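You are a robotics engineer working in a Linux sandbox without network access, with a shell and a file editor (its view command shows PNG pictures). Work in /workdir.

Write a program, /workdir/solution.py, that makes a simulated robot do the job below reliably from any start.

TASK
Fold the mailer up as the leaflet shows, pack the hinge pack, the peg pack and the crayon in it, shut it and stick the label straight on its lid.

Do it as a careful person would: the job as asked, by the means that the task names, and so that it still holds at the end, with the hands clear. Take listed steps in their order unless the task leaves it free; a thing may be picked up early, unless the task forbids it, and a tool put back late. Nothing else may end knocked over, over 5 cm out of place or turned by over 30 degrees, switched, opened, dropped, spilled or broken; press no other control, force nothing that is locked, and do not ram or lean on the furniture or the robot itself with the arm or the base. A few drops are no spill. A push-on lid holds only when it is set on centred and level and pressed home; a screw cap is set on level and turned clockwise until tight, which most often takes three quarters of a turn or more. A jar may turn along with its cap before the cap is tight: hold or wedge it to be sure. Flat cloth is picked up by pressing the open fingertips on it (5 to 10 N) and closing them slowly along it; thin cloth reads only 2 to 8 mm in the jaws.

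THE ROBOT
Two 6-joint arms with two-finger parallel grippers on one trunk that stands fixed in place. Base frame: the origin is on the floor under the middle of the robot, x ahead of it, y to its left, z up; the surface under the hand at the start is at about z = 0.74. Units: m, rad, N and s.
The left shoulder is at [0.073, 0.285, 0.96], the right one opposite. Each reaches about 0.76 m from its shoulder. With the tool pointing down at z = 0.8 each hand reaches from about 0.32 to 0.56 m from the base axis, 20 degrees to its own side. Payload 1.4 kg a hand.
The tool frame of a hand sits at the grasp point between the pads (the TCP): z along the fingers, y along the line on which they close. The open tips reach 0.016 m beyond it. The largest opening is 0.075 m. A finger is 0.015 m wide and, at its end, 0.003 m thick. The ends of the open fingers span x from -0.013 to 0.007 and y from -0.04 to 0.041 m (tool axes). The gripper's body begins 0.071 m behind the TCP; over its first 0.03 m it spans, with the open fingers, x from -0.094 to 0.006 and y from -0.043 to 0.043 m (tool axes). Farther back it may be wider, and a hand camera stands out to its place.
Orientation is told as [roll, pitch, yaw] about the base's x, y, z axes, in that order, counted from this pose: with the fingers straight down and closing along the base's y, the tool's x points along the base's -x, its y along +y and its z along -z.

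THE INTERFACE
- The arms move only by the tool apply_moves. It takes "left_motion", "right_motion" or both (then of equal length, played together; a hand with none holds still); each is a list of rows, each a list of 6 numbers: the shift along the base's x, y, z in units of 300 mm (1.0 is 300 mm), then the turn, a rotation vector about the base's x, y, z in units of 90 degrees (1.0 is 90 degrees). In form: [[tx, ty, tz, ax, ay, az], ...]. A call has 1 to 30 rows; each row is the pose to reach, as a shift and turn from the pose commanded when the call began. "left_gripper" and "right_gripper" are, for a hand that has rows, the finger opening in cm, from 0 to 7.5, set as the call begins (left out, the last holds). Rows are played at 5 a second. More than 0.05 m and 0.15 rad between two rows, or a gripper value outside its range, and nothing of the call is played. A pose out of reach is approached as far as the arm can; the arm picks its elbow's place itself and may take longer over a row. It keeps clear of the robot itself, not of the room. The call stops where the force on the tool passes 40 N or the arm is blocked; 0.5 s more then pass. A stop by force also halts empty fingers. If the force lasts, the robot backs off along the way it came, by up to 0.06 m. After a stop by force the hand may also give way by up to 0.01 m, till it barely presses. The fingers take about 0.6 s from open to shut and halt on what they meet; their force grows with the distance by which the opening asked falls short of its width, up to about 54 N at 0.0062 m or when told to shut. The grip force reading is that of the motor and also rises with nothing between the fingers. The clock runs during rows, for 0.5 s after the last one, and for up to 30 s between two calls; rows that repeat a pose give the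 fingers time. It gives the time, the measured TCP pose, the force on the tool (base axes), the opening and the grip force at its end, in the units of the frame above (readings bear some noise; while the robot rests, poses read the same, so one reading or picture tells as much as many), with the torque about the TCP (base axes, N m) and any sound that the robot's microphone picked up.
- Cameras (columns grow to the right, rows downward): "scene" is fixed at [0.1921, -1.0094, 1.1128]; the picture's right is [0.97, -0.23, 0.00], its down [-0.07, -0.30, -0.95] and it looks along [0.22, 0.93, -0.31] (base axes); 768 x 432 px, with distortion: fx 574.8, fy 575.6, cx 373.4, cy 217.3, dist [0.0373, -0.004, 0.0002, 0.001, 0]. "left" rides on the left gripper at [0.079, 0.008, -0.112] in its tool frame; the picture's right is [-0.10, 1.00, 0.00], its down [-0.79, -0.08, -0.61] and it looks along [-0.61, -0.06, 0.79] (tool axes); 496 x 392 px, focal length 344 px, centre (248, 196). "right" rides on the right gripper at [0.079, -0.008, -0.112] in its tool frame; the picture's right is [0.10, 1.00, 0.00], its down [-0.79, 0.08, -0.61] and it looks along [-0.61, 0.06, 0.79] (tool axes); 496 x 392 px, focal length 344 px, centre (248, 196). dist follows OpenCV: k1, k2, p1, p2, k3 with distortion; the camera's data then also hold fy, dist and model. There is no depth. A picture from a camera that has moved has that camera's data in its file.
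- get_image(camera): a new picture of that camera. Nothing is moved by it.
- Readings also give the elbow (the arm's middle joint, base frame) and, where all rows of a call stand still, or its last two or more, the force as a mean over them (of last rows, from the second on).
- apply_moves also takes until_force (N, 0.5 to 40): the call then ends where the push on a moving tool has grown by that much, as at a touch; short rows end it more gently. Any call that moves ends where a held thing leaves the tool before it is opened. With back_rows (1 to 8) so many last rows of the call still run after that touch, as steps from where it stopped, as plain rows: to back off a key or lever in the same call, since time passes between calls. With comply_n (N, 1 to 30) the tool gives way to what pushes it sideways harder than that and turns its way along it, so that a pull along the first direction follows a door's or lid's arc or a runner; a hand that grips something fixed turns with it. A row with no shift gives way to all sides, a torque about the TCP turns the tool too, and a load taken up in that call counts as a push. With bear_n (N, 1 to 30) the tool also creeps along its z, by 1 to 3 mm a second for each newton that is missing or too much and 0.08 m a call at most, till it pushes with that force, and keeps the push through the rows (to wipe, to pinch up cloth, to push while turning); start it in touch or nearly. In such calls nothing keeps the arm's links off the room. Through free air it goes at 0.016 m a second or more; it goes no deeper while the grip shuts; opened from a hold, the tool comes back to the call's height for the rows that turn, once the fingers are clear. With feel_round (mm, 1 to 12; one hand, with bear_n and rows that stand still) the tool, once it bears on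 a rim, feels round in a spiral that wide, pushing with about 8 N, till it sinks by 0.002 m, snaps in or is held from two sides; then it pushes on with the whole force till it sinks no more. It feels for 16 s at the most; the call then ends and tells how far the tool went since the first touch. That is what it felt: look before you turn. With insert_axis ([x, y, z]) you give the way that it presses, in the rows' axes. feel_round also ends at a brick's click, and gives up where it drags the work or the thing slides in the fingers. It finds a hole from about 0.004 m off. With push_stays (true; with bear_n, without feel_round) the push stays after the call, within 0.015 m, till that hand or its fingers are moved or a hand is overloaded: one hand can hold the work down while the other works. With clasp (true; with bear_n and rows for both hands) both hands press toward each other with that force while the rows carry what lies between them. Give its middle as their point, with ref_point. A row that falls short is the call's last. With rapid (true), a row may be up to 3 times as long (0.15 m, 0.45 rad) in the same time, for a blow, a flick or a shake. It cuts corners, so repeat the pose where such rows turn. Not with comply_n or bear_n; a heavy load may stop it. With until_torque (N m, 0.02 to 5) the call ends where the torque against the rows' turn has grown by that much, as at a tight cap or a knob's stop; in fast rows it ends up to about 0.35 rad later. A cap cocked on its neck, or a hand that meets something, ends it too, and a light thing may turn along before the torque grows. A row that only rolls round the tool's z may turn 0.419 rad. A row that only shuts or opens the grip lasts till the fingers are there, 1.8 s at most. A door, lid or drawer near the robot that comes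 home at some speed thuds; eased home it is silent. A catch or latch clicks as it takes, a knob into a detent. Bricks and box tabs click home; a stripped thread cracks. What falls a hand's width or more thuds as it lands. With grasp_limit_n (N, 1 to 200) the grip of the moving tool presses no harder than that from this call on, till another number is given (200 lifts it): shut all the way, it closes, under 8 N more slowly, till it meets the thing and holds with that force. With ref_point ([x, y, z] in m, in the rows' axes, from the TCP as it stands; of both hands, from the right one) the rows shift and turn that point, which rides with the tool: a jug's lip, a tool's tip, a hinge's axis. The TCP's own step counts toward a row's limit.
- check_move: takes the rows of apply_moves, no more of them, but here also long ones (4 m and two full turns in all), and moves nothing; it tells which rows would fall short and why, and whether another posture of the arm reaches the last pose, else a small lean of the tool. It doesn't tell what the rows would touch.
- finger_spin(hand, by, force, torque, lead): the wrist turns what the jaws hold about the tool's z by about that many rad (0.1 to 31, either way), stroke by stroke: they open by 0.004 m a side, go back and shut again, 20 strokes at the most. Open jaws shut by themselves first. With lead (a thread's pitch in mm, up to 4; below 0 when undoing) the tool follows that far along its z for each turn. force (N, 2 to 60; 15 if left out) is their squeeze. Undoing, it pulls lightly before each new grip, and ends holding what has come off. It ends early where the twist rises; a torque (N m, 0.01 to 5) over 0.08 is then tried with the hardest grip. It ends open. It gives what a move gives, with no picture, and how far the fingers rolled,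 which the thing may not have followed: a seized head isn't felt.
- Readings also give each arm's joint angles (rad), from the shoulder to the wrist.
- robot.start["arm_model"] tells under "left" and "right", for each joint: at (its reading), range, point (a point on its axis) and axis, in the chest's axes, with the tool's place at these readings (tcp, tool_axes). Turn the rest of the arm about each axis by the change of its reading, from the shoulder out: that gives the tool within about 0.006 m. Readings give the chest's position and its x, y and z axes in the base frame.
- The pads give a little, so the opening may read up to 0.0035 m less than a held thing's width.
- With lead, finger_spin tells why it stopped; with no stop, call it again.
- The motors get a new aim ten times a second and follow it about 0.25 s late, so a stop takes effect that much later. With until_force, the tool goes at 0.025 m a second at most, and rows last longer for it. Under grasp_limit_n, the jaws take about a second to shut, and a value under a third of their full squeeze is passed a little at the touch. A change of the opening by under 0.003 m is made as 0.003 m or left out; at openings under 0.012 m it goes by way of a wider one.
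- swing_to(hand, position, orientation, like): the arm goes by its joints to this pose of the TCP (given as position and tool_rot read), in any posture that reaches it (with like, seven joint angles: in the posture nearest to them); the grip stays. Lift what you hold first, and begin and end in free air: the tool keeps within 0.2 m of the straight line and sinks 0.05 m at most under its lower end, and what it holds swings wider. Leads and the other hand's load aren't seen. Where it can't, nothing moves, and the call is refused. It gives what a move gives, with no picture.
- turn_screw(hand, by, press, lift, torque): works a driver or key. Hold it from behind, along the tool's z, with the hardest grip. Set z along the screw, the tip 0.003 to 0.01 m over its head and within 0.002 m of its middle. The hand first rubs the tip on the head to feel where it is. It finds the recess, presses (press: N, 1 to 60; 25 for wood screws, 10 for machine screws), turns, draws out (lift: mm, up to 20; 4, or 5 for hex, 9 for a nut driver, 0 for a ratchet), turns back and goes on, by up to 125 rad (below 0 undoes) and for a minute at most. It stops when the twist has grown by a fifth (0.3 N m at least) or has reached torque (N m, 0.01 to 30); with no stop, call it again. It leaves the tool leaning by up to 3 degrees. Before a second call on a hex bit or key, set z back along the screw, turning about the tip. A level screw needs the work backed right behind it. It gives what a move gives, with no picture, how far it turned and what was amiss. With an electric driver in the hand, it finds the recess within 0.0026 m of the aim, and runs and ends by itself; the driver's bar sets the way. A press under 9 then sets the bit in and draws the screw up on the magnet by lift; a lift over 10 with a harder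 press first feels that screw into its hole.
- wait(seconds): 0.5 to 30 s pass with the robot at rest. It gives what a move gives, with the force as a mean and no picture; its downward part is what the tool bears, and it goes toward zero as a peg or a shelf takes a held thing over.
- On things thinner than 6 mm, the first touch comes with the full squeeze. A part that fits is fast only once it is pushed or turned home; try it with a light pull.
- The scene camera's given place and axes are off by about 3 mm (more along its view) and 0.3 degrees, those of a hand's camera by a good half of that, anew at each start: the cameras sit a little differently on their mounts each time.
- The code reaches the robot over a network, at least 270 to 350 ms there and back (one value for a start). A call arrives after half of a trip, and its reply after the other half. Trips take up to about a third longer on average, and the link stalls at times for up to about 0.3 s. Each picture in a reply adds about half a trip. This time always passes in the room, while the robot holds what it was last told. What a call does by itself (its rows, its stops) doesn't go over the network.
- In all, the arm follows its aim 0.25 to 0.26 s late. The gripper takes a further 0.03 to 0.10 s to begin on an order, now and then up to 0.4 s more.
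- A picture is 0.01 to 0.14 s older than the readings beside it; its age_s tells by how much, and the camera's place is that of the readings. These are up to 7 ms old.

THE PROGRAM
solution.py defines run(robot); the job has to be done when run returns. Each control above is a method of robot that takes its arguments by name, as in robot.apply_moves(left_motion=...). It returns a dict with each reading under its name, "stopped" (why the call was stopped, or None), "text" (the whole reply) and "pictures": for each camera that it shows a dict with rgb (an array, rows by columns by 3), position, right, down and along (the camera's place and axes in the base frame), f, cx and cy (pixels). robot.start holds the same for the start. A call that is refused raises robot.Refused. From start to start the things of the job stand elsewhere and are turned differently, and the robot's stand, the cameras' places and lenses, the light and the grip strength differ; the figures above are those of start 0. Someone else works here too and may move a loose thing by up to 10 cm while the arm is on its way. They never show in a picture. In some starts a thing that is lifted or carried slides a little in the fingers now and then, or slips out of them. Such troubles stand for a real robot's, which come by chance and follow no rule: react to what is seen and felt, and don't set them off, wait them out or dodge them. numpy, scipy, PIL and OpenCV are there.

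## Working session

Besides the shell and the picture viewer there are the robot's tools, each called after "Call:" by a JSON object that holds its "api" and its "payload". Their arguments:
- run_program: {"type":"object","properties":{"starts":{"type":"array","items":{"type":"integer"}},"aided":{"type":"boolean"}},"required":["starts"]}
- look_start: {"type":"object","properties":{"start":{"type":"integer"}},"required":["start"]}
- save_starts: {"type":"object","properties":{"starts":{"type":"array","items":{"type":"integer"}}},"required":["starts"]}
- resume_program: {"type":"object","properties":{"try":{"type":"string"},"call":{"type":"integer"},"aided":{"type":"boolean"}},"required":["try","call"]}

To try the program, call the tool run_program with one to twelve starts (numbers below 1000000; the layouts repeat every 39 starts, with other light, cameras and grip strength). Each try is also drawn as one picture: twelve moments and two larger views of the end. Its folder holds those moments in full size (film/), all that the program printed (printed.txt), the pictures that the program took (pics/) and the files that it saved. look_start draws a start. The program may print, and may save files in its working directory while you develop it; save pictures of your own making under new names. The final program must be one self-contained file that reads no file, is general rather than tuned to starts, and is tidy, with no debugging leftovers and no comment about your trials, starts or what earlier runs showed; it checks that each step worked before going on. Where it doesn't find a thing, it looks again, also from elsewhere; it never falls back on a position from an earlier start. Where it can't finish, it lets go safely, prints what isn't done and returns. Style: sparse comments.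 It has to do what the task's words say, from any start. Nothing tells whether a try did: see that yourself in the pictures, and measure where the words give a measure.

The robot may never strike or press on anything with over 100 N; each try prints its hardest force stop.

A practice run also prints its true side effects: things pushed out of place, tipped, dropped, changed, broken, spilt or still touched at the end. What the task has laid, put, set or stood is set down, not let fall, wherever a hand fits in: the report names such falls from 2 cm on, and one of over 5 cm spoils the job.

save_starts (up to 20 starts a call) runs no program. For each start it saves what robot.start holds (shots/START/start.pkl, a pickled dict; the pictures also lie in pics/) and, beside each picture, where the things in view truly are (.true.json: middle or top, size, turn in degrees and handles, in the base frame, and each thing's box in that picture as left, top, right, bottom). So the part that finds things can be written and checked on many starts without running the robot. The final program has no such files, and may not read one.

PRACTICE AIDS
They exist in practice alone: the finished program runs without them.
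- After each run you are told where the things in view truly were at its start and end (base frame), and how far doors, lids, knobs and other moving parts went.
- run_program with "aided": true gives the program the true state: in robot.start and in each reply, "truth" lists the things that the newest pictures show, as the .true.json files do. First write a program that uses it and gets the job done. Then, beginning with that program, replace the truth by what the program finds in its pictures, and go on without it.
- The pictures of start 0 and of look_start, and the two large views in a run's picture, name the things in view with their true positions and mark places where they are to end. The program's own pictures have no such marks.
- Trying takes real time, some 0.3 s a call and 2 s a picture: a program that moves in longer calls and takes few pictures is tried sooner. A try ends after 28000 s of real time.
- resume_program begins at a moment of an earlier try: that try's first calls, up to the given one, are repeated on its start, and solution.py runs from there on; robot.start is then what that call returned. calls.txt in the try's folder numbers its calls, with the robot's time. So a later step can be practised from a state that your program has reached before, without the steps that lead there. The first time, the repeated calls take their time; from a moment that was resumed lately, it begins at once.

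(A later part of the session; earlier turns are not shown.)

```bash
cd /workdir && cat src/c_look.py src/ca_things.py src/cb_track.py
```

```text
# A grid on the table, and the turns of the blank that are tried on it.
CELL, YAWS = 5., np.arange(-180, 180, 5.)
GROUND = np.dstack(np.meshgrid(np.arange(0, 950, CELL), np.arange(-700, 700, CELL), TABLE, indexing='ij'))


def stamp(outlines, yaw=0., reach=70):
    """Outlines drawn in cells of the grid about their origin."""
    image = np.zeros((2 * reach + 1, 2 * reach + 1), np.uint8)
    for outline in outlines:
        corners = np.array(outline) @ turn(EZ, yaw)[:2, :2].T / CELL + reach
        cv2.fillPoly(image, [np.round(corners[:, ::-1] * 16).astype(np.int32)], 1, shift=4)
    return image.astype(np.float32)


def overlap(layer, shape):
    return cv2.filter2D(layer.astype(np.float32), -1, shape, borderType=cv2.BORDER_CONSTANT)


def spot_of(index):
    """(x, y, yaw) of an index into (yaw, x, y)."""
    return np.r_[GROUND[index[1], index[2], :2], YAWS[index[0]]]


def best(scores):
    return np.unravel_index(scores.argmax(), scores.shape)


def blur(image, sigma):
    return cv2.GaussianBlur(image, (0, 0), sigma)


def blur_within(image, mask, sigma):
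    """Blurs an image of several channels without letting in what lies outside the mask."""
    return blur(image * mask[..., None], sigma) / (blur(mask, sigma)[..., None] + 1e-4)


class View:
    """A picture and the camera's place."""

    def __init__(self, picture, camera, q=None):
        self.rgb, self.camera, self.q = np.ascontiguousarray(picture['rgb']), camera, q
        axes = Rotation.from_matrix(np.array([picture[k] for k in ('right', 'down', 'along')]).T).as_matrix()
        self.place, self.axes = self.reading = np.array(picture['position']) * 1e3, axes
        self.f = vec(picture['f'], picture.get('fy', picture['f']))
        self.centre = vec(picture['cx'], picture['cy']) - .5
        if 'dist' in picture:
            K = np.array([[self.f[0], 0, self.centre[0]], [0, self.f[1], self.centre[1]], [0, 0, 1]])
            self.rgb = cv2.undistort(self.rgb, K, np.array(picture['dist']))
        r, g, b = np.log(self.rgb.astype(np.float32) + 4).transpose(2, 0, 1)
        self.light, self.red, self.yellow = (r + g + b) / 3, r - g, g - b
        self.pink = self.red - .3 * self.yellow
        self.brown = self.brown_part()
        self.tensors = {}

    def colours(self, card, sigma=1.):
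        """Lightness, red and yellow, counted from those of the card."""
        return [blur(layer, sigma) - zero for layer, zero in zip((self.light, self.red, self.yellow), card)]

    def mask_robot(self, card):
        """Marks as clear what is not dark grey, as the hands are."""
        light, red, yellow = self.colours(card, 1.5)
        dark = (light < -.55) & (red + yellow < -.2) | (light < -1.7)
        dark = cv2.morphologyEx(dark.astype(np.uint8), cv2.MORPH_OPEN, np.ones((3 if self.camera == 'scene' else 7,) * 2))
        self.clear = cv2.erode(1 - dark, np.ones((7, 7)), borderValue=0).astype(np.float32)

    def brown_part(self):
        """Where the picture shows wood or card."""
        light, red, yellow = (blur(c, 1.) for c in (self.light, self.red, self.yellow))
        brown = (red > .03) & (red < .5) & (yellow > .13) & (yellow < .75) & (light > 3.9)
        brown = cv2.morphologyEx(brown.astype(np.uint8), cv2.MORPH_OPEN, np.ones((5, 5)))
        brown = cv2.morphologyEx(brown, cv2.MORPH_CLOSE, np.ones((7, 7)))
        return cv2.erode(brown, np.ones((5, 5)), borderValue=0).astype(np.float32)

    def pixels(self, points):
        q = (points - self.place) @ self.axes
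        return q[..., :2] / np.maximum(q[..., 2:], 1e-3) * self.f + self.centre

    def at_height(self, pixels, z):
        rays = np.concatenate([(pixels - self.centre) / self.f, np.ones_like(pixels[..., :1])], -1) @ self.axes.T
        return self.place + rays * (z - self.place[2]) / np.minimum(rays[..., 2:], -1e-3)

    def sample(self, image, points):
        uv = np.clip(self.pixels(points), -9, 2000).astype(np.float32)
        return cv2.remap(image, uv, None, cv2.INTER_LINEAR)

    def edges(self, points, tangents, width):
        """How strongly the picture shows an edge along each tangent, and that tangent's length in pixels."""
        if width not in self.tensors:
            layers = blur(np.dstack([self.light, 2 * self.yellow, 4 * self.pink]), .9)
            dy, dx = np.gradient(layers, axis=(0, 1))
            self.tensors[width] = blur(np.dstack([(dx * dx).sum(2), (dx * dy).sum(2), (dy * dy).sum(2)]), width)
        way = self.pixels(points + tangents) - self.pixels(points)
        length = np.linalg.norm(way, axis=-1) + 1e-6
        u, v = np.moveaxis(way, -1, 0) / length
        xx, xy, yy = np.moveaxis(self.sample(self.tensors[width], points), -1, 0)
        across = np.maximum(xx * v * v - 2 * xy * u * v + yy * u * u, 0)
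        return np.log1p(np.maximum(np.sqrt(across) - np.sqrt(np.maximum(xx + yy - across, 0)), 0) / .012), length


class Blank:
    """The looks of the flat blank on a grid in its own frame, to find it in pictures."""
    CELL, CORNER = 1.5, vec(-255, -145)

    def __init__(self):
        x, y = np.meshgrid(np.arange(340), np.arange(298))
        self.grid = np.dstack([x * self.CELL + self.CORNER[0], y * self.CELL + self.CORNER[1], x * 0 + CARD])
        self.card = self.drawn(OUTLINES)
        self.card *= 1 - self.drawn([[(9.5 * cos(a), 9.5 * sin(a) - BASE_Y - WALL) for a in range(0, 360, 20)]])
        self.creases = self.drawn(self.crease(*panel) for panel in PANELS.values() if panel[0]) * self.card
        self.slots = self.drawn(SLOTS)
        self.shapes = [stamp(OUTLINES, yaw) for yaw in YAWS]

    @staticmethod
    def crease(parent, point, axis, outline):
        along = (np.array(outline) - point) @ axis[:2]
        return [point + a * axis[:2] + b * axis[1::-1] for a, b in
                ((along.min(), -3), (along.max(), -3), (along.max(), 3), (along.min(), 3))]

    def drawn(self, outlines):
        rows, columns = self.grid.shape[:2]
        fine = np.zeros((rows * 6, columns * 6), np.uint8)
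        for outline in outlines:
            cv2.fillPoly(fine, [np.round((np.array(outline) - self.CORNER) / self.CELL * 6 + 2.5).astype(np.int32)], 255)
        return cv2.resize(fine, (columns, rows), interpolation=cv2.INTER_AREA).astype(np.float32) / 255

    def match(self, view):
        """How well the view agrees with the blank at each (yaw, x, y) of the table's grid."""
        seen = view.sample(np.dstack([blur(view.pink, 1), view.brown]), GROUND + CARD * EZ)
        mask = (seen[..., 1] > .99).astype(np.float32)
        detail = np.clip(blur_within(seen, mask, 1.2) - blur_within(seen, mask, 5), -.02, .02)[..., 0] * mask
        scores = []
        for shape in self.shapes:
            shape = blur(shape, 1.2) - blur(shape, 5)
            scores.append(overlap(detail, shape) / np.sqrt(overlap(mask, shape ** 2) + 30))
        return np.array(scores)

    @staticmethod
    def aim(view, seen, spot):
        """Turns the view's camera, so that a blank which it sees at one spot comes to lie at the other."""
        corners = np.array([(x, y, 0.) for outline in OUTLINES for x, y in outline])
        rays = [corners @ R.T + t - view.place for R, t in map(placed, (spot, seen))]
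        weights = view.sample(view.brown, rays[1][None] + view.place)[0] + 1e-3
        rays = [ray / np.linalg.norm(ray, axis=1, keepdims=True) for ray in rays]
        view.axes = Rotation.align_vectors(*rays, weights)[0].as_matrix() @ view.axes

    def align(self, view, R, t, sway=(15, 4), scales=(10, 6, 3.5, 2, 1.3)):
        """Moves the view's camera till it sees the blank at (R, t). Returns the fit (0 to 1) and the information
        matrix of the camera's shift and turn."""
        layers = np.dstack([view.pink * 25, view.light * 6, view.brown])
        points, prior = self.grid @ R.T + t, np.diag(np.repeat(1 / vec(sway[0], np.radians(sway[1])) ** 2, 3))
        rays = self.grid - R.T @ (view.place - t)

        def sunk(layer, depth):
            cells = (self.grid[..., :2] - rays[..., :2] * depth / rays[..., 2:] - self.CORNER) / self.CELL
            return cv2.remap(layer, cells.astype(np.float32), None, cv2.INTER_LINEAR)

        solid = self.card - self.slots
        looks = np.dstack([self.card, sunk(self.creases, .8), self.slots, np.maximum(sunk(solid, CARD) - solid, 0)])
        moved, fit, information = np.zeros(6), 0., prior
        for scale in np.repeat(scales, 3):
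            seen = view.sample(layers, points)
            mask = (seen[..., 2] > .99).astype(np.float32)
            both = np.dstack([seen[..., :2], looks])
            both = blur_within(both, mask, scale / self.CELL) - blur_within(both, mask, (3 * scale + 4) / self.CELL)
            stride = int(max(1, scale / 2))
            rows, columns = np.nonzero(((mask > 0) & (blur(self.card, 10) > .03))[::stride, ::stride])
            at = rows * stride, columns * stride
            if len(rows) * stride ** 2 < 4000:
                return 0., prior
            gains = np.linalg.lstsq(both[at][:, 2:], both[at][:, :2], rcond=None)[0]
            model = both[..., 2:] @ gains
            miss = model[at] - both[at][:, :2]
            dy, dx = (g[at] / self.CELL for g in np.gradient(model, axis=(0, 1)))
            ray = points[at] - view.place
            slope = dx[..., None] * R[:, 0] + dy[..., None] * R[:, 1]
            slope = slope - R[:, 2] * (slope @ ray[..., None]) / (ray @ R[:, 2])[:, None, None]
            J = -np.concatenate([slope, np.cross(ray[:, None], slope)], -1)
            spread = 1.5 * np.median(abs(miss), 0) + 1e-6
            weight = 1 / (spread ** 2 + (miss / 3) ** 2) * (stride * self.CELL / (6 * scale)) ** 2
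            J, miss, weight = J.reshape(-1, 6), miss.ravel(), weight.ravel()
            information = J.T @ (J * weight[:, None])
            step = np.linalg.solve(information + prior, J.T @ (weight * miss) - prior @ moved)
            view.place, view.axes, moved = view.place + step[:3], expm(step[3:]) @ view.axes, moved + step
            fit = np.corrcoef(model[at].sum(1) - 2 * model[at][:, 1], both[at][:, 0] - both[at][:, 1])[0, 1]
        return fit, information


class Calibration:
    """Fits the arms' errors, the cameras' mounts and the blank's places to all sights of the flat blank."""
    ARM_MEAN = np.radians([[0] * 6, (0, .07, .05, .4, .5, 0), [0] * 6, [0] * 6])
    ARM_SPREAD = np.array([np.radians((1.5, 1.5, 1.5, 3, 3, 3)), np.radians((0, .04, .04, .3, .4, 0)),
                           (1, 1, 1, .002, .002, .002), (2, 2, 2.5, .004, .004, .004)])
    SCENE_SPREAD = vec(10, 4, 8, .006, .006, .006)
    NOISE = np.diag(vec(.7, .7, .7, .003, .003, .003) ** 2)

    def __init__(self, rig):
        self.rig, self.sights, self.blanks = rig, [], []
        self.errors = np.zeros(54)
        self.adopt(self.errors)

    def adopt(self, errors):
        for arm, part in zip(self.rig.arm.values(), errors[:48].reshape(2, 4, 6)):
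            arm.offset, arm.sag, arm.stand, arm.mount = self.ARM_MEAN + self.ARM_SPREAD * part
        self.scene = self.SCENE_SPREAD * errors[48:54]

    def camera(self, view):
        if view.camera == 'scene':
            return shifted(view.reading, self.scene)
        arm = self.rig.arm[view.camera]
        return shifted(arm.true(view.reading, view.q), arm.mount)

    def fit(self, spot, sights, moved):
        """Takes in views that were aligned with the blank at a rough spot, and returns the blank's true spot."""
        self.blanks += [spot] * bool(moved)
        R, t = placed(spot)
        M = np.kron(np.eye(2), R)
        for view, information in sights:
            weight = np.linalg.inv(M.T @ np.linalg.inv(information + 1e-9 * np.eye(6)) @ M + self.NOISE)
            self.sights.append((view, len(self.blanks) - 1, R.T @ (view.place - t), R.T @ view.axes,
                                np.linalg.cholesky((weight + weight.T) / 2).T))
        first = np.ravel(self.blanks)

        def misses(x):
            self.adopt(x)
            blanks, rows = [placed(b) for b in (first + x[54:] * 30).reshape(-1, 3)], [x]
            for view, index, place, axes, weight in self.sights:
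                (R, t), (p, A) = blanks[index], self.camera(view)
                miss = weight @ np.r_[R.T @ (p - t) - place, logm(R.T @ A @ axes.T)]
                rows.append(miss / (1 + miss @ miss / 25) ** .25)
            return np.concatenate(rows)

        x = least_squares(misses, np.r_[self.errors, first * 0], max_nfev=9).x
        self.errors, self.blanks = x[:54], list((first + x[54:] * 30).reshape(-1, 3))
        self.adopt(x)
        self.rig.read(self.rig.reply)
        for arm in self.rig.arm.values():
            arm.aim = arm.true(arm.sent, arm.q)
        return self.blanks[-1]


SIZES = {'hinge pack': vec(75, 45, 20), 'peg pack': vec(55, 35, 18), 'crayon': vec(80, 19, 19)}
SLEEVE = vec(51, 18, 19)
LABEL, FEEDER = vec(90, 60, 0), vec(120, 120, 75)
CORNERS = np.array([(x, y, z) for x in (-.5, .5) for y in (-.5, .5) for z in (0, 1)])


def along(outline, spacing):
    """Evenly spread points on a closed outline, and the step to each one's successor."""
    points, steps = [], []
    for a, b in zip(np.array(outline, float), np.roll(outline, -1, 0)):
        n = max(1, round(np.linalg.norm(b - a) / spacing))
        points += [a + (b - a) * (k + .5) / n for k in range(n)]
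        steps += [(b - a) / n] * n
    return np.array(points), np.array(steps)


def blobs(mask, least=60):
    labels, count = ndimage.label(mask)
    for k in np.nonzero(np.bincount(labels.ravel())[1:] >= least)[0]:
        yield np.argwhere(labels == k + 1)[:, ::-1].astype(float)


def fit_block(view, blob, size, floor, ends=True):
    """The (x, y, yaw) at which a block's silhouette fits the blob best, and by how many mm it misses."""
    ways = np.column_stack([cos(np.arange(0, 360, 15)), sin(np.arange(0, 360, 15))])
    reach, yaws = (blob @ ways.T).max(0) + .5, np.arange(0, 180, 1.)
    blocks = np.array([CORNERS * size @ turn(EZ, yaw).T for yaw in yaws])
    middle, height = blob.mean(0), TABLE + floor + size[2] / 2
    if not ends:
        x, y, _ = view.place - view.at_height(middle, height)
        blocks[np.outer(y * cos(yaws) - x * sin(yaws), CORNERS[:, 1]) < size[1] / 4, 2] = size[2]
    for _ in range(3):
        centre = view.at_height(middle, height)
        miss = reach - (view.pixels(centre + blocks - EZ * size[2] / 2) @ ways.T).max(1)
        shift = 2 * miss @ ways / len(ways)
        miss = miss - shift @ ways.T
        miss = np.sqrt(((miss - np.clip(miss.mean(1, keepdims=True), -1.2, 1.2)) ** 2).mean(1))
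        middle = middle + shift[miss.argmin()]
    scale = (centre - view.place) @ view.axes[:, 2] / view.f[0]
    return np.r_[view.at_height(middle, height)[:2], yaws[miss.argmin()]], miss.min() * scale


def find_item(view, card, name, floor=0.):
    """Sightings of an item, as (miss, spot, size as it lies)."""
    light, red, yellow = view.colours(card, .8)
    masks = {'hinge pack': [(yellow < limit) & (red < -.15) for limit in (-.45, -.6)],
             'peg pack': [(red < -.42) & (yellow > -.3)],
             'crayon': [(red > .17) & (yellow > limit) for limit in (-.05, .25)]}[name]
    found = []
    for mask in masks:
        for blob in blobs(cv2.morphologyEx(mask.astype(np.uint8), cv2.MORPH_CLOSE, np.ones((3, 3)))):
            if blob.min() < 2 or (blob.max(0) > np.array(light.shape[::-1]) - 3).any():
                continue
            for doubt, order in enumerate(([0, 1, 2], [0, 2, 1], [1, 2, 0])[:1 if name == 'crayon' else 3]):
                spot, miss = fit_block(view, blob, (SLEEVE if name == 'crayon' else SIZES[name])[order], floor, name != 'crayon')
                found.append((miss + .5 * doubt, spot, SIZES[name][order]))
    return found


def label_blobs(view, card):
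    """The pixels of each white patch with a blue band, and those of the band."""
    light, red, yellow = view.colours(card, .7)
    blue = (yellow < -.62) & (red < -.3) & (light > -.9)
    for least in (-.25, .05):
        white = (yellow < -.17) & (light > least)
        mask = cv2.morphologyEx((white | blue).astype(np.uint8), cv2.MORPH_CLOSE, np.ones((3, 3)))
        mask = ndimage.binary_fill_holes(np.pad(mask, ((1, 0), (0, 0)), constant_values=1))[1:]
        for blob in blobs(cv2.morphologyEx(mask.astype(np.uint8), cv2.MORPH_OPEN, np.ones((7, 7))), 500):
            band = blob[blue[tuple(blob.astype(int).T[::-1])]]
            if .04 < len(band) / len(blob) < .4:
                yield blob, band


def find_label(view, card, height):
    """Sightings of the label lying level, as (miss, spot); the yaw points to the blue band."""
    found = []
    for blob, band in label_blobs(view, card):
        spot, miss = fit_block(view, blob, LABEL, height)
        way = view.at_height(band.mean(0), TABLE + height)[:2] - spot[:2]
        spot[2] += 180 * (way @ (cos(spot[2]), sin(spot[2])) < 0)
        found.append((miss, spot))
    return found


def fit_label(view, card, pose, hidden=0):
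    """The label's (middle, axes) near a guess, but for so much of its white end; None if the view does not show it."""
    points, steps = along(rectangle(-LABEL[0] / 2, LABEL[0] / 2, -LABEL[1] / 2, LABEL[1] / 2), 3)
    keep = (points[:, 0] >= hidden - LABEL[0] / 2) & (abs(points) < LABEL[:2] / 2 - 3).any(1)
    points, spread = np.c_[points[keep], np.zeros(keep.sum())], np.r_[[12.] * 3, np.radians([4, 5, 8])]
    fits = [(1.2, None)]
    for blob, _ in label_blobs(view, card):
        inside = np.zeros(view.light.shape, np.uint8)
        cv2.fillConvexPoly(inside, cv2.convexHull(blob.astype(np.int32)), 1)
        beyond = blur(ndimage.distance_transform_edt(1 - inside) - ndimage.distance_transform_edt(inside) + inside - .5, .8)

        def misses(x):
            p, R = shifted(pose, x * spread)
            return np.r_[ndimage.map_coordinates(beyond, view.pixels(points @ R.T + p).T[::-1], order=1, mode='nearest') / 2, x]

        x = least_squares(misses, least_squares(misses, np.zeros(6)).x, loss='soft_l1', f_scale=.5).x
        fits.append((np.sqrt(np.mean(misses(x) ** 2)), shifted(pose, x * spread)))
    return min(fits, key=lambda fit: fit[0])[1]


class Wireframe:
    """The edges of the mailer's panels, to find its place and fold angles in pictures."""
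    CORNER = vec(-230, -120)

    def __init__(self):
        self.names = list(PANELS)
        self.owner = np.zeros((400, 460), np.uint8)
        for k, (_, _, _, outline) in enumerate(PANELS.values()):
            cv2.fillPoly(self.owner, [np.round((np.array(outline) - self.CORNER) * 8).astype(np.int32)], k + 1, shift=3)
        rows = []
        for k, (_, _, _, outline) in enumerate(PANELS.values()):
            for point, step in zip(*along(outline, 5)):
                across = 2 * unit(step[::-1] * (1, -1))
                # On a crease, two panels meet and the later one is that which folds.
                pair = self.panel_at(point + np.array([across, -across]))
                rows += [(k, pair.max() if pair.min() >= 0 else -1, *point, z, *step, 0) for z in (0, CARD)]
        for slot in SLOTS:
            rows += [(0, -1, *point, CARD, *step, 0) for point, step in zip(*along(slot, 5))]
        rows = np.array(rows)
        (self.panel, self.crease), self.points, self.steps = rows[:, :2].T.astype(int), rows[:, 2:5], rows[:, 5:]

    def panel_at(self, points):
        x, y = np.moveaxis(np.round(np.clip(points[..., :2] - self.CORNER, 0, (459, 399))).astype(int), -1, 0)
        return self.owner[y, x].astype(int) - 1

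    def visible(self, angles, eye):
        """The edge points that an eye sees, and their steps, in the box frame."""
        Rs, ts = map(np.array, zip(*fold(angles).values()))
        keep = np.array([abs(angles.get(name, 0)) > 25 for name in self.names] + [True])[self.crease]
        panel = self.panel[keep]
        points = np.einsum('nij,nj->ni', Rs[panel], self.points[keep]) + ts[panel]
        steps = np.einsum('nij,nj->ni', Rs[panel], self.steps[keep])
        near, far = np.einsum('ki,kij->kj', eye - ts, Rs)[:, None], (points - ts[:, None]) @ Rs
        share = (CARD / 2 - near[..., 2:]) / (far - near + 1e-9)[..., 2:]
        hit = self.panel_at(near + (far - near) * share) == np.arange(len(Rs))[:, None]
        seen = ~(hit & (share[..., 0] > 0) & (share[..., 0] < 1)).any(0)
        return points[seen], steps[seen]

    def scores(self, views, spots, angles, width, mean=False):
        """How well the views agree with the mailer at each of these spots, which lie near each other."""
        R, t = placed(np.mean(spots, 0))
        Rs, ts = map(np.array, zip(*map(placed, spots)))
        total, weights = 0, 1e-3
        for view in views:
            points, steps = self.visible(angles, R.T @ (view.place - t))
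            pixels = view.pixels(points @ R.T + t).clip(-1e4, 1e4)
            points, steps = points @ Rs.transpose(0, 2, 1) + ts[:, None], steps @ Rs.transpose(0, 2, 1)
            strength, length = view.edges(points, steps, width)
            # Edges that fall on each other in the picture count once.
            length = np.minimum(length, 6)
            crowd = np.exp(-cdist(pixels, pixels, 'sqeuclidean') / 10) @ length.mean(0) / 5.6
            weight = length * view.sample(view.clear, points) / np.maximum(crowd, 1.4) / 4
            total, weights = total + ((strength - .55) * weight).sum(1), weights + weight.sum(1)
        return total / weights if mean else total

    def place(self, views, spot, angles, sway):
        """The best (x, y, yaw) within `sway` mm of `spot`."""
        found = spot
        while True:
            reach = np.arange(-3, 4) * sway / 3 if sway < 30 else np.arange(-sway, sway + 1, 10)
            spots = found + np.array(np.meshgrid(reach, reach, np.arange(-3, 4) * min(sway, 45) / 7.5)).reshape(3, -1).T
            found = spots[self.scores(views, spots, angles, 4. if sway > 12 else 2. if sway > 4 else .7).argmax()]
            sway = min(.4 * sway, 11)
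            if sway < .9:
                return found

    def angle(self, views, spot, angles, name, low, high):
        """The best fold angle of one panel between two bounds."""
        def score(a, width):
            return self.scores(views, [spot], {**angles, name: a}, width)[0]

        rough = max(np.arange(low, high + .1, 3), key=lambda a: score(a, 2.))
        return max(rough + np.arange(-3, 3.1, .75), key=lambda a: score(a, .7))
```

```bash
cd /workdir && cat src/d_job.py src/da_survey.py src/db_carry.py
```

```text
class Stance:
    """One hand's attitude at the box. x counts outward on that hand's own side."""

    def __init__(self, job, side, lean, camera, jaw):
        self.hand = HAND[side]
        self.arm = job.rig.arm[self.hand]
        R, self.origin = placed(job.spot)
        self.axes = R * vec(side, 1, 1)
        self.R = tool_axes(self.axes @ lean, self.axes @ camera)
        across = self.R[:, 1] * np.sign(self.R[:, 1] @ self.axes @ jaw)
        self.reach = TIP + self.R.T @ across * np.linalg.norm(jaw)

    def __call__(self, x, y, z, force=None, offset=(0, 0, 0)):
        """The pose with the fingertip at (x, y, z), pushing with `force` at `offset` from there."""
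        tip = self.origin + self.axes @ vec(x, y, z)
        p = tip - self.R @ self.reach
        if force is None:
            return p, self.R
        return self.arm.loaded(p, self.R, self.axes @ force, tip + self.axes @ offset)

    def where(self):
        return self.axes.T @ (self.arm.p + self.arm.R @ self.reach - self.origin)


def hand_points(opening):
    """Points on a hand's fingers, body, wrist and camera, in its tool frame."""
    blocks = (((-94, 6), (-43, 43), (-101, -60)), ((-125, -15), (-29, 29), (-200, -140)), ((74, 104), (-20, 20), (-136, -106)))
    finger = ((7, 16, 3), (-3, 16, 3), (-21, -5, 6), (7, -5, 6), (-40, -24, 13), (7, -30, 15), (-60, -40, 18))
    return np.vstack([np.array(np.meshgrid(*[np.linspace(*r, 3) for r in block])).reshape(3, -1).T for block in blocks] +
                     [[(x, s * min(opening / 2 + thick, 43), z) for x, z, thick in finger for s in (-1, 0, 1)]])


def distance(points, spot, size):
    """How far points are from a block that stands on the table; below 0 inside it."""
    R, t = placed(spot)
    beyond = abs((points - t) @ R) - size * vec(.5, .5, 1)
    return np.linalg.norm(np.maximum(beyond, 0), axis=-1) + np.minimum(beyond.max(-1), 0)


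class Job:
    """What all steps share: the arms, the cameras, the mailer's spot and fold angles, and the blocks around it."""

    def __init__(self, robot):
        self.rig = Rig(robot)
        self.calibration = Calibration(self.rig)
        self.spot, self.angles = vec(0, 0, -90), {}
        self.blocks = {'platform': (vec(0, 0, 0), vec(326, 900, 118))}

    @property
    def R(self):
        return placed(self.spot)[0]

    @property
    def t(self):
        return placed(self.spot)[1]

    def stance(self, side, lean, camera=-EY, jaw=(0, 0, 0)):
        return Stance(self, side, vec(*lean), vec(*camera), vec(*jaw))

    def go(self, tag='', grip=None, **paths):
        options = {k: paths.pop(k) for k in list(paths) if k not in HANDS}
        self.rig.robot.tag = tag
        return self.rig.move(paths, grip=grip, **options)

    def run(self, stance, path, tag='', grip=None, **options):
        self.rig.robot.tag = tag
        return self.rig.move({stance.hand: path}, grip=None if grip is None else {stance.hand: grip}, **options)

    def room(self, poses, opening, but=()):
        """The least gap between a hand at these poses and the blocks."""
        points = np.array([hand_points(opening) @ R.T + p for p, R in poses])
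        return min(distance(points, *block).min() for name, block in self.blocks.items() if name not in but)

    def ease(self, side, poses, opening=0, but=()):
        """Up to 10 for poses that the arm reaches with room to spare, below 0 if it does not."""
        return min(self.rig.arm[HAND[side]].slack(*poses), self.room(poses, opening, but) / 1.5, 10)

    def easiest(self, side, choices, poses, opening=0, enough=10):
        """The first choice whose poses are easy, else the easiest."""
        choice = max(choices, key=lambda c: min(self.ease(side, poses(c), opening), enough))
        self.rig.robot.log('   choice', choice, round(self.ease(side, poses(choice), opening)))
        return choice

    def view(self, camera):
        picture = self.rig.robot.get_image(camera=camera)['pictures'][camera]
        view = View(picture, camera, self.rig.arm[camera].q if camera in HANDS else None)
        view.place, view.axes = self.calibration.camera(view)
        return view

    def rise(self, hand, height):
        """The hand's present pose, raised till its tips are at least at this height."""
        arm = self.rig.arm[hand]
        return arm.aim[0] + EZ * max(0, TABLE + height - (arm.aim[0] + arm.aim[1] @ TIP)[2]), arm.aim[1]

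    def way(self, side, pose, height, opening=40, but=()):
        """Poses that take a hand to `pose` with its tips at least this high, if need be round the open lid."""
        arm = self.rig.arm[HAND[side]]
        start, end = self.rise(HAND[side], height), (pose[0] + EZ * max(0, TABLE + height - (pose[0] + pose[1] @ TIP)[2]), pose[1])
        gates = [[(self.t + self.R @ vec(side * x, y, height) - R @ TIP, R)]
                 for x, y in ((150, -35), (240, -30), (300, 20)) for R in (start[1], end[1])]

        def through(stops):
            stops = [start] + stops + [end]
            return [start] + [step for a, b in zip(stops, stops[1:]) for step in arm.between(a, b) + [b]]

        def ease(path):
            halves = [((a[0] + b[0]) / 2, a[1]) for a, b in zip(path, path[1:])]
            return min(self.room(path[1:-1] + halves[1:-1], opening, but), 2 * arm.slack(*path[2:-1:2]) + 8, 16)

        return max(map(through, [[]] + gates * ('lid' in self.blocks)), key=ease) + [pose]

    @staticmethod
    def aloft(side, x, y, z, lean=(0, 0), yaw=0.):
        """A pose over the table. y, the lean's y and the yaw count outward on that hand's side."""
        mirror = vec(1, -side, 1)
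        R = tool_axes(vec(*lean, 1) * mirror, -vec(cos(yaw), sin(yaw), 0) * mirror)
        return vec(x, y, TABLE + z) * mirror - R @ TIP, R


SURVEY = [(280, 200, 250, (-.4, 0), 70), (280, 200, 240, (-.1, -.1), 50), (270, 320, 230, (-.1, 0), 0),
          (270, 240, 200, (-.4, .1), 0), (240, 300, 190, (-.2, .2), -40), (270, 340, 260, (-.1, -.2), -40),
          (350, 200, 200, (-.1, .1), -90), (310, 150, 210, (0, .1), -15)]
CLOSE_LOOKS = [(300, 190, 170, (-.05, .1), -30), (330, 200, 170, (0, .15), -75), (350, 130, 190, (-.2, 0), 30)]


def agreed(sightings):
    """Of (miss, spot, ...) sightings, the best one of the largest group that agrees on a place."""
    def support(one):
        return sum(1 / (.6 + s[0]) for s in sightings if np.linalg.norm(s[1][:2] - one[1][:2]) < 25) - one[0]

    return max(sightings, key=support, default=None)


class Surveying(Job):
    def __init__(self, robot):
        super().__init__(robot)
        self.blank, self.wireframe = Blank(), Wireframe()

    def glance(self, *poses):
        """Pictures of both hands' cameras from each of these poses aloft."""
        views = []
        for pose in poses:
            paths = {hand: self.way(side, self.aloft(side, *pose), 110) for side, hand in HAND.items()}
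            self.go('glance', grip={hand: 0 for hand in HANDS}, rest=2, **paths)
            views += [self.view(hand) for hand in HANDS]
        return views

    def find_blank(self, views, moved=True):
        """Finds the flat blank, and calibrates the arms and cameras on it."""
        maps = [self.blank.match(view) for view in views]
        spot = spot_of(best(sum(ndimage.maximum_filter(m, (3, 11, 11), mode='wrap') + .2 * m for m in maps)))
        near = (abs(wrap(YAWS - spot[2])) < 11)[:, None, None] & (np.linalg.norm(GROUND[..., :2] - spot[:2], axis=2) < 75)
        sights = []
        for view, scores in zip(views, maps):
            self.blank.aim(view, spot_of(best(scores * near)), spot)
            fit, information = self.blank.align(view, *placed(spot))
            if fit > .45:
                sights.append((view, information))
        self.rig.robot.log('   sights', ''.join(s[0].camera[0] for s in sights), 'of', len(views))
        if len(sights) < 2:
            return False
        self.spot = self.calibration.fit(spot, sights, moved or np.linalg.norm(spot - self.spot) > 12)
        for view in views:
            view.place, view.axes = self.calibration.camera(view)
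        return True

    def survey(self):
        views = [self.view('scene')] + self.glance(*SURVEY) + [self.view('scene')]
        if not self.find_blank(views):
            views += self.glance((380, 130, 200, (0, 0), 10), (300, 130, 160, (.1, 0), -30))
            if not self.find_blank(views):
                raise Trouble('the mailer was not found')
        patch = np.dstack(np.meshgrid(np.arange(-80, 81, 8.), np.arange(-100, 200, 8.), CARD)) @ self.R.T + self.t
        self.card = {}
        for camera in HANDS + ('scene',):
            seen = np.vstack([v.sample(np.dstack([v.light, v.red, v.yellow, v.brown]), patch) for v in views if v.camera == camera])
            self.card[camera] = np.median(seen[seen[..., 3] > .99][:, :3], 0)
        for name in SIZES:
            self.search(name, views)
        self.find_feeder(views)
        self.map_table(views)

    def sight(self, name, views):
        """Notes where the views show an item, if they do."""
        found = agreed([(miss + np.linalg.norm(placed(spot)[1] - view.place) / 1e3, spot, size) for view in views
                        for miss, spot, size in find_item(view, self.card[view.camera], name) if miss < 2.2])
        if found:
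            self.blocks[name] = found[1:]
        return bool(found)

    def search(self, name, views=()):
        for pose in [None] + SURVEY[2::-1] + SURVEY[3:]:
            if self.sight(name, views if pose is None else self.glance(pose) + [self.view('scene')]):
                return
        raise Trouble(f'the {name} was not found')

    def find_feeder(self, views):
        for pose in [None, (400, 300, 220, (-.2, 0), 20), (330, 330, 240, (-.2, 0), 45)]:
            views = views if pose is None else self.glance(pose) + [self.view('scene')]
            found = agreed([s for view in views for s in find_label(view, self.card[view.camera], FEEDER[2]) if s[0] < 1.8])
            if found:
                R, t = placed(found[1])
                self.blocks['label'] = found[1], LABEL + FEEDER * EZ
                self.blocks['feeder'] = np.r_[(t + R @ EX * 38)[:2], found[1][2]], FEEDER
                return
        raise Trouble('the label was not found')

    def map_table(self, views):
        """Finds the table's near edge, and what else than the known blocks stands on it."""
        bare = 0
        for view in views:
            light, red, yellow = view.colours(self.card[view.camera], 1.2)
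            wood = (red > -.17) & (red < .1) & (yellow > -.13) & (yellow < .3) & (light > -.9)
            wood = cv2.morphologyEx(wood.astype(np.uint8), cv2.MORPH_OPEN, np.ones((5, 5))).astype(np.float32)
            near = np.linalg.norm(GROUND - view.place, axis=2) < (750 if view.camera in HANDS else 1700)
            bare = bare + view.sample(wood, GROUND) * near
        parts = ndimage.label(ndimage.binary_opening(bare > .9, iterations=2))[0]
        bare = parts == np.bincount(parts[parts > 0]).argmax()
        x, y = GROUND[..., 0], GROUND[..., 1]
        beside = (abs(y[0]) < 480) & bare.any(0)
        slope, edge = theilslopes(x[bare.argmax(0), 0][beside], y[0, beside])[:2]
        self.inland = x - edge - slope * y
        known = np.min([distance(GROUND, *block) for name, block in self.blocks.items() if name != 'platform'], 0) < 45
        self.taken = ndimage.binary_opening(~bare & ~known & (self.inland > 60), iterations=1)
        self.taken |= np.maximum.accumulate(self.taken & (self.inland > 360), 0)


PACKING = {'hinge pack': -42, 'peg pack': 12, 'crayon': 54}
PACKING_LEAN = 29


class Carrying(Surveying):
    @staticmethod
    def holding(spot, lean, z):
        """The pose for an item at `spot`; the hand leans along its yaw, and has its camera on that side."""
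        R, t = placed(spot)
        R = tool_axes(R @ vec(sin(lean), 0, cos(lean)), R @ EX)
        return t + z * EZ - R @ TIP, R

    def grasp_ease(self, name, side, spot, lean):
        poses = [self.holding(spot, lean, z) for z in (4, 40, 85)]
        return self.ease(side, poses, self.blocks[name][1][1] + 24, but=[name])

    def grasps(self, name, leans):
        """Ways to take an item, as (ease, side, spot, lean), the easiest first."""
        spot = self.blocks[name][0]
        ways = [(side, spot + vec(0, 0, half), lean) for lean in leans for half in (0, 180)
                for side in sorted(HAND, key=lambda s: s * spot[1])]
        return sorted([(self.grasp_ease(name, *way), *way) for way in ways], key=lambda way: -way[0])

    def aside(self, side):
        hand = HAND[side]
        if -side * self.rig.arm[hand].tip[1] < 240:
            self.go('aside', **{hand: self.way(side, self.aloft(side, 290, 330, 170, (-.1, .1), -20), 110)})

    def travel(self, side, pose, tag, **options):
        """Takes one hand to a pose, above the things on the table and with the other hand aside."""
        self.aside(-side)
        return self.go(tag, **{HAND[side]: self.way(side, pose, 105)}, **options)

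    def pick(self, name, leans):
        """Takes an item up. Returns (side, lean), or None if none of these leans can take it."""
        for _ in range(6):
            ease, side, spot, lean = self.grasps(name, leans)[0]
            self.rig.robot.log('   grasp', name, round(ease), side, spot, lean)
            if ease < 2:
                return None
            hand, width = HAND[side], self.blocks[name][1][1]
            arm = self.rig.arm[hand]

            def watching(a, z):
                p, R = self.holding(spot, a, z)
                return p + placed(spot)[0] @ EX * (z - 80 + a) * .6, R

            view = self.easiest(side, [(a, z) for a in (0, 12, lean) for z in (90, 125)], lambda c: [watching(*c)], 75, 5)
            self.travel(side, watching(*view), 'over', grip={hand: 75}, grasp_limit_n=200, rest=2)
            if not self.sight(name, [self.view(hand)]):
                self.search(name)
                continue
            shift = self.blocks[name][0] - spot
            shift[2] = wrap(shift[2], 180)
            if np.linalg.norm(shift) > 20 or self.blocks[name][1][1] != width:
                continue
            spot = spot + shift
            self.go('near', {hand: min(75, width + 26)}, rest=1, **{hand: self.holding(spot, lean, 42)})
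            self.view(hand)
            lag = (arm.aim[0] - arm.p) * vec(1, 1, 0)
            p, R = self.holding(spot, lean, 4)
            if self.go('down', step=15, rest=1, retries=0, **{hand: (p + lag, R)}) and arm.tip[2] < TABLE + 13:
                self.go('grip', {hand: 0}, grasp_limit_n=18, rest=1)
                if abs(arm.width - width + 1.5) < 5 and self.carry(name, side, [self.rise(hand, 30)], 'lift'):
                    return side, lean
            self.go('open', {hand: min(75, width + 26)}, grasp_limit_n=200, **{hand: [arm.aim] * 3 + [self.rise(hand, 90)]})
        raise Trouble(f'the {name} could not be taken up')

    def carry(self, name, side, path, tag, **options):
        """Moves a hand with an item in it. False if the item is gone."""
        arm = self.rig.arm[HAND[side]]
        for _ in range(4):
            done = self.go(tag, retries=0, **{HAND[side]: path}, **options)
            if arm.width < self.blocks[name][1][1] - 7:
                return False
            if done:
                break
            path = self.rig.undone[HAND[side]]
        return True

    def set_down(self, name, side, lean, spot, floor=0., height=40, gap=20):
        """Carries the item to a spot, at this height, and sets it down. False if it is lost on the way."""
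        hand, size = HAND[side], self.blocks[name][1]
        arm = self.rig.arm[hand]
        path = self.way(side, self.holding(spot, lean, height), height, size[1], [name])
        if not self.carry(name, side, path, 'carry', step=30, rest=1):
            return False
        lag = (arm.aim[0] - arm.p) * vec(1, 1, 0)
        p, R = self.holding(spot, lean, floor + 2)
        if not self.carry(name, side, [(p + lag, R)], 'lower', step=14, rest=1):
            return False
        self.go('release', {hand: size[1] + gap}, grasp_limit_n=200, step=25, **{hand: [arm.aim] * 3 + [self.rise(hand, 100)]})
        self.blocks[name] = spot, size
        return True

    def parking(self, name, side, lean, needed):
        """A spot out of the way from which the item is easily packed."""
        here, base = self.blocks[name][0], self.rig.arm[HAND[side]].points[0]
        gap = np.min([distance(GROUND, *block) for other, block in self.blocks.items() if other != name] +
                     [ndimage.distance_transform_edt(~(needed | self.taken)) * CELL, self.inland + 15], 0)
        reach = np.linalg.norm((GROUND - base)[..., :2], axis=2)
        score = 4 * np.minimum(gap, 75) - .3 * np.linalg.norm(GROUND[..., :2] - here[:2], axis=2) - abs(reach - 400) / 2
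        score[(gap < 45) | (reach > 540) | (side * GROUND[..., 1] > 0)] = -np.inf
        spots = []
        while np.isfinite(score.max()) and len(spots) < 60:
            place = GROUND[best(score)][:2]
            score[np.linalg.norm(GROUND[..., :2] - place, axis=2) < 30] = -np.inf
            facing = np.degrees(np.arctan2(*(base[:2] - place)[::-1]))
            spots += [np.r_[place, facing + turned] for turned in (0, -35, 35, -70, 70)]
        for least in (9, 4):
            for spot in spots:
                if all(self.grasp_ease(name, side, spot, a) > least for a in {lean, PACKING_LEAN}):
                    return spot
        raise Trouble(f'there is no room to put the {name} aside')

    def put_aside(self, name, needed):
        for _ in range(4):
            taken = self.pick(name, (0, 15, -15, PACKING_LEAN, 42))
            if taken is None:
                break
            if self.set_down(name, *taken, self.parking(name, *taken, needed), height=100 if name == 'crayon' else 45):
                return
        raise Trouble(f'the {name} could not be put aside')
```

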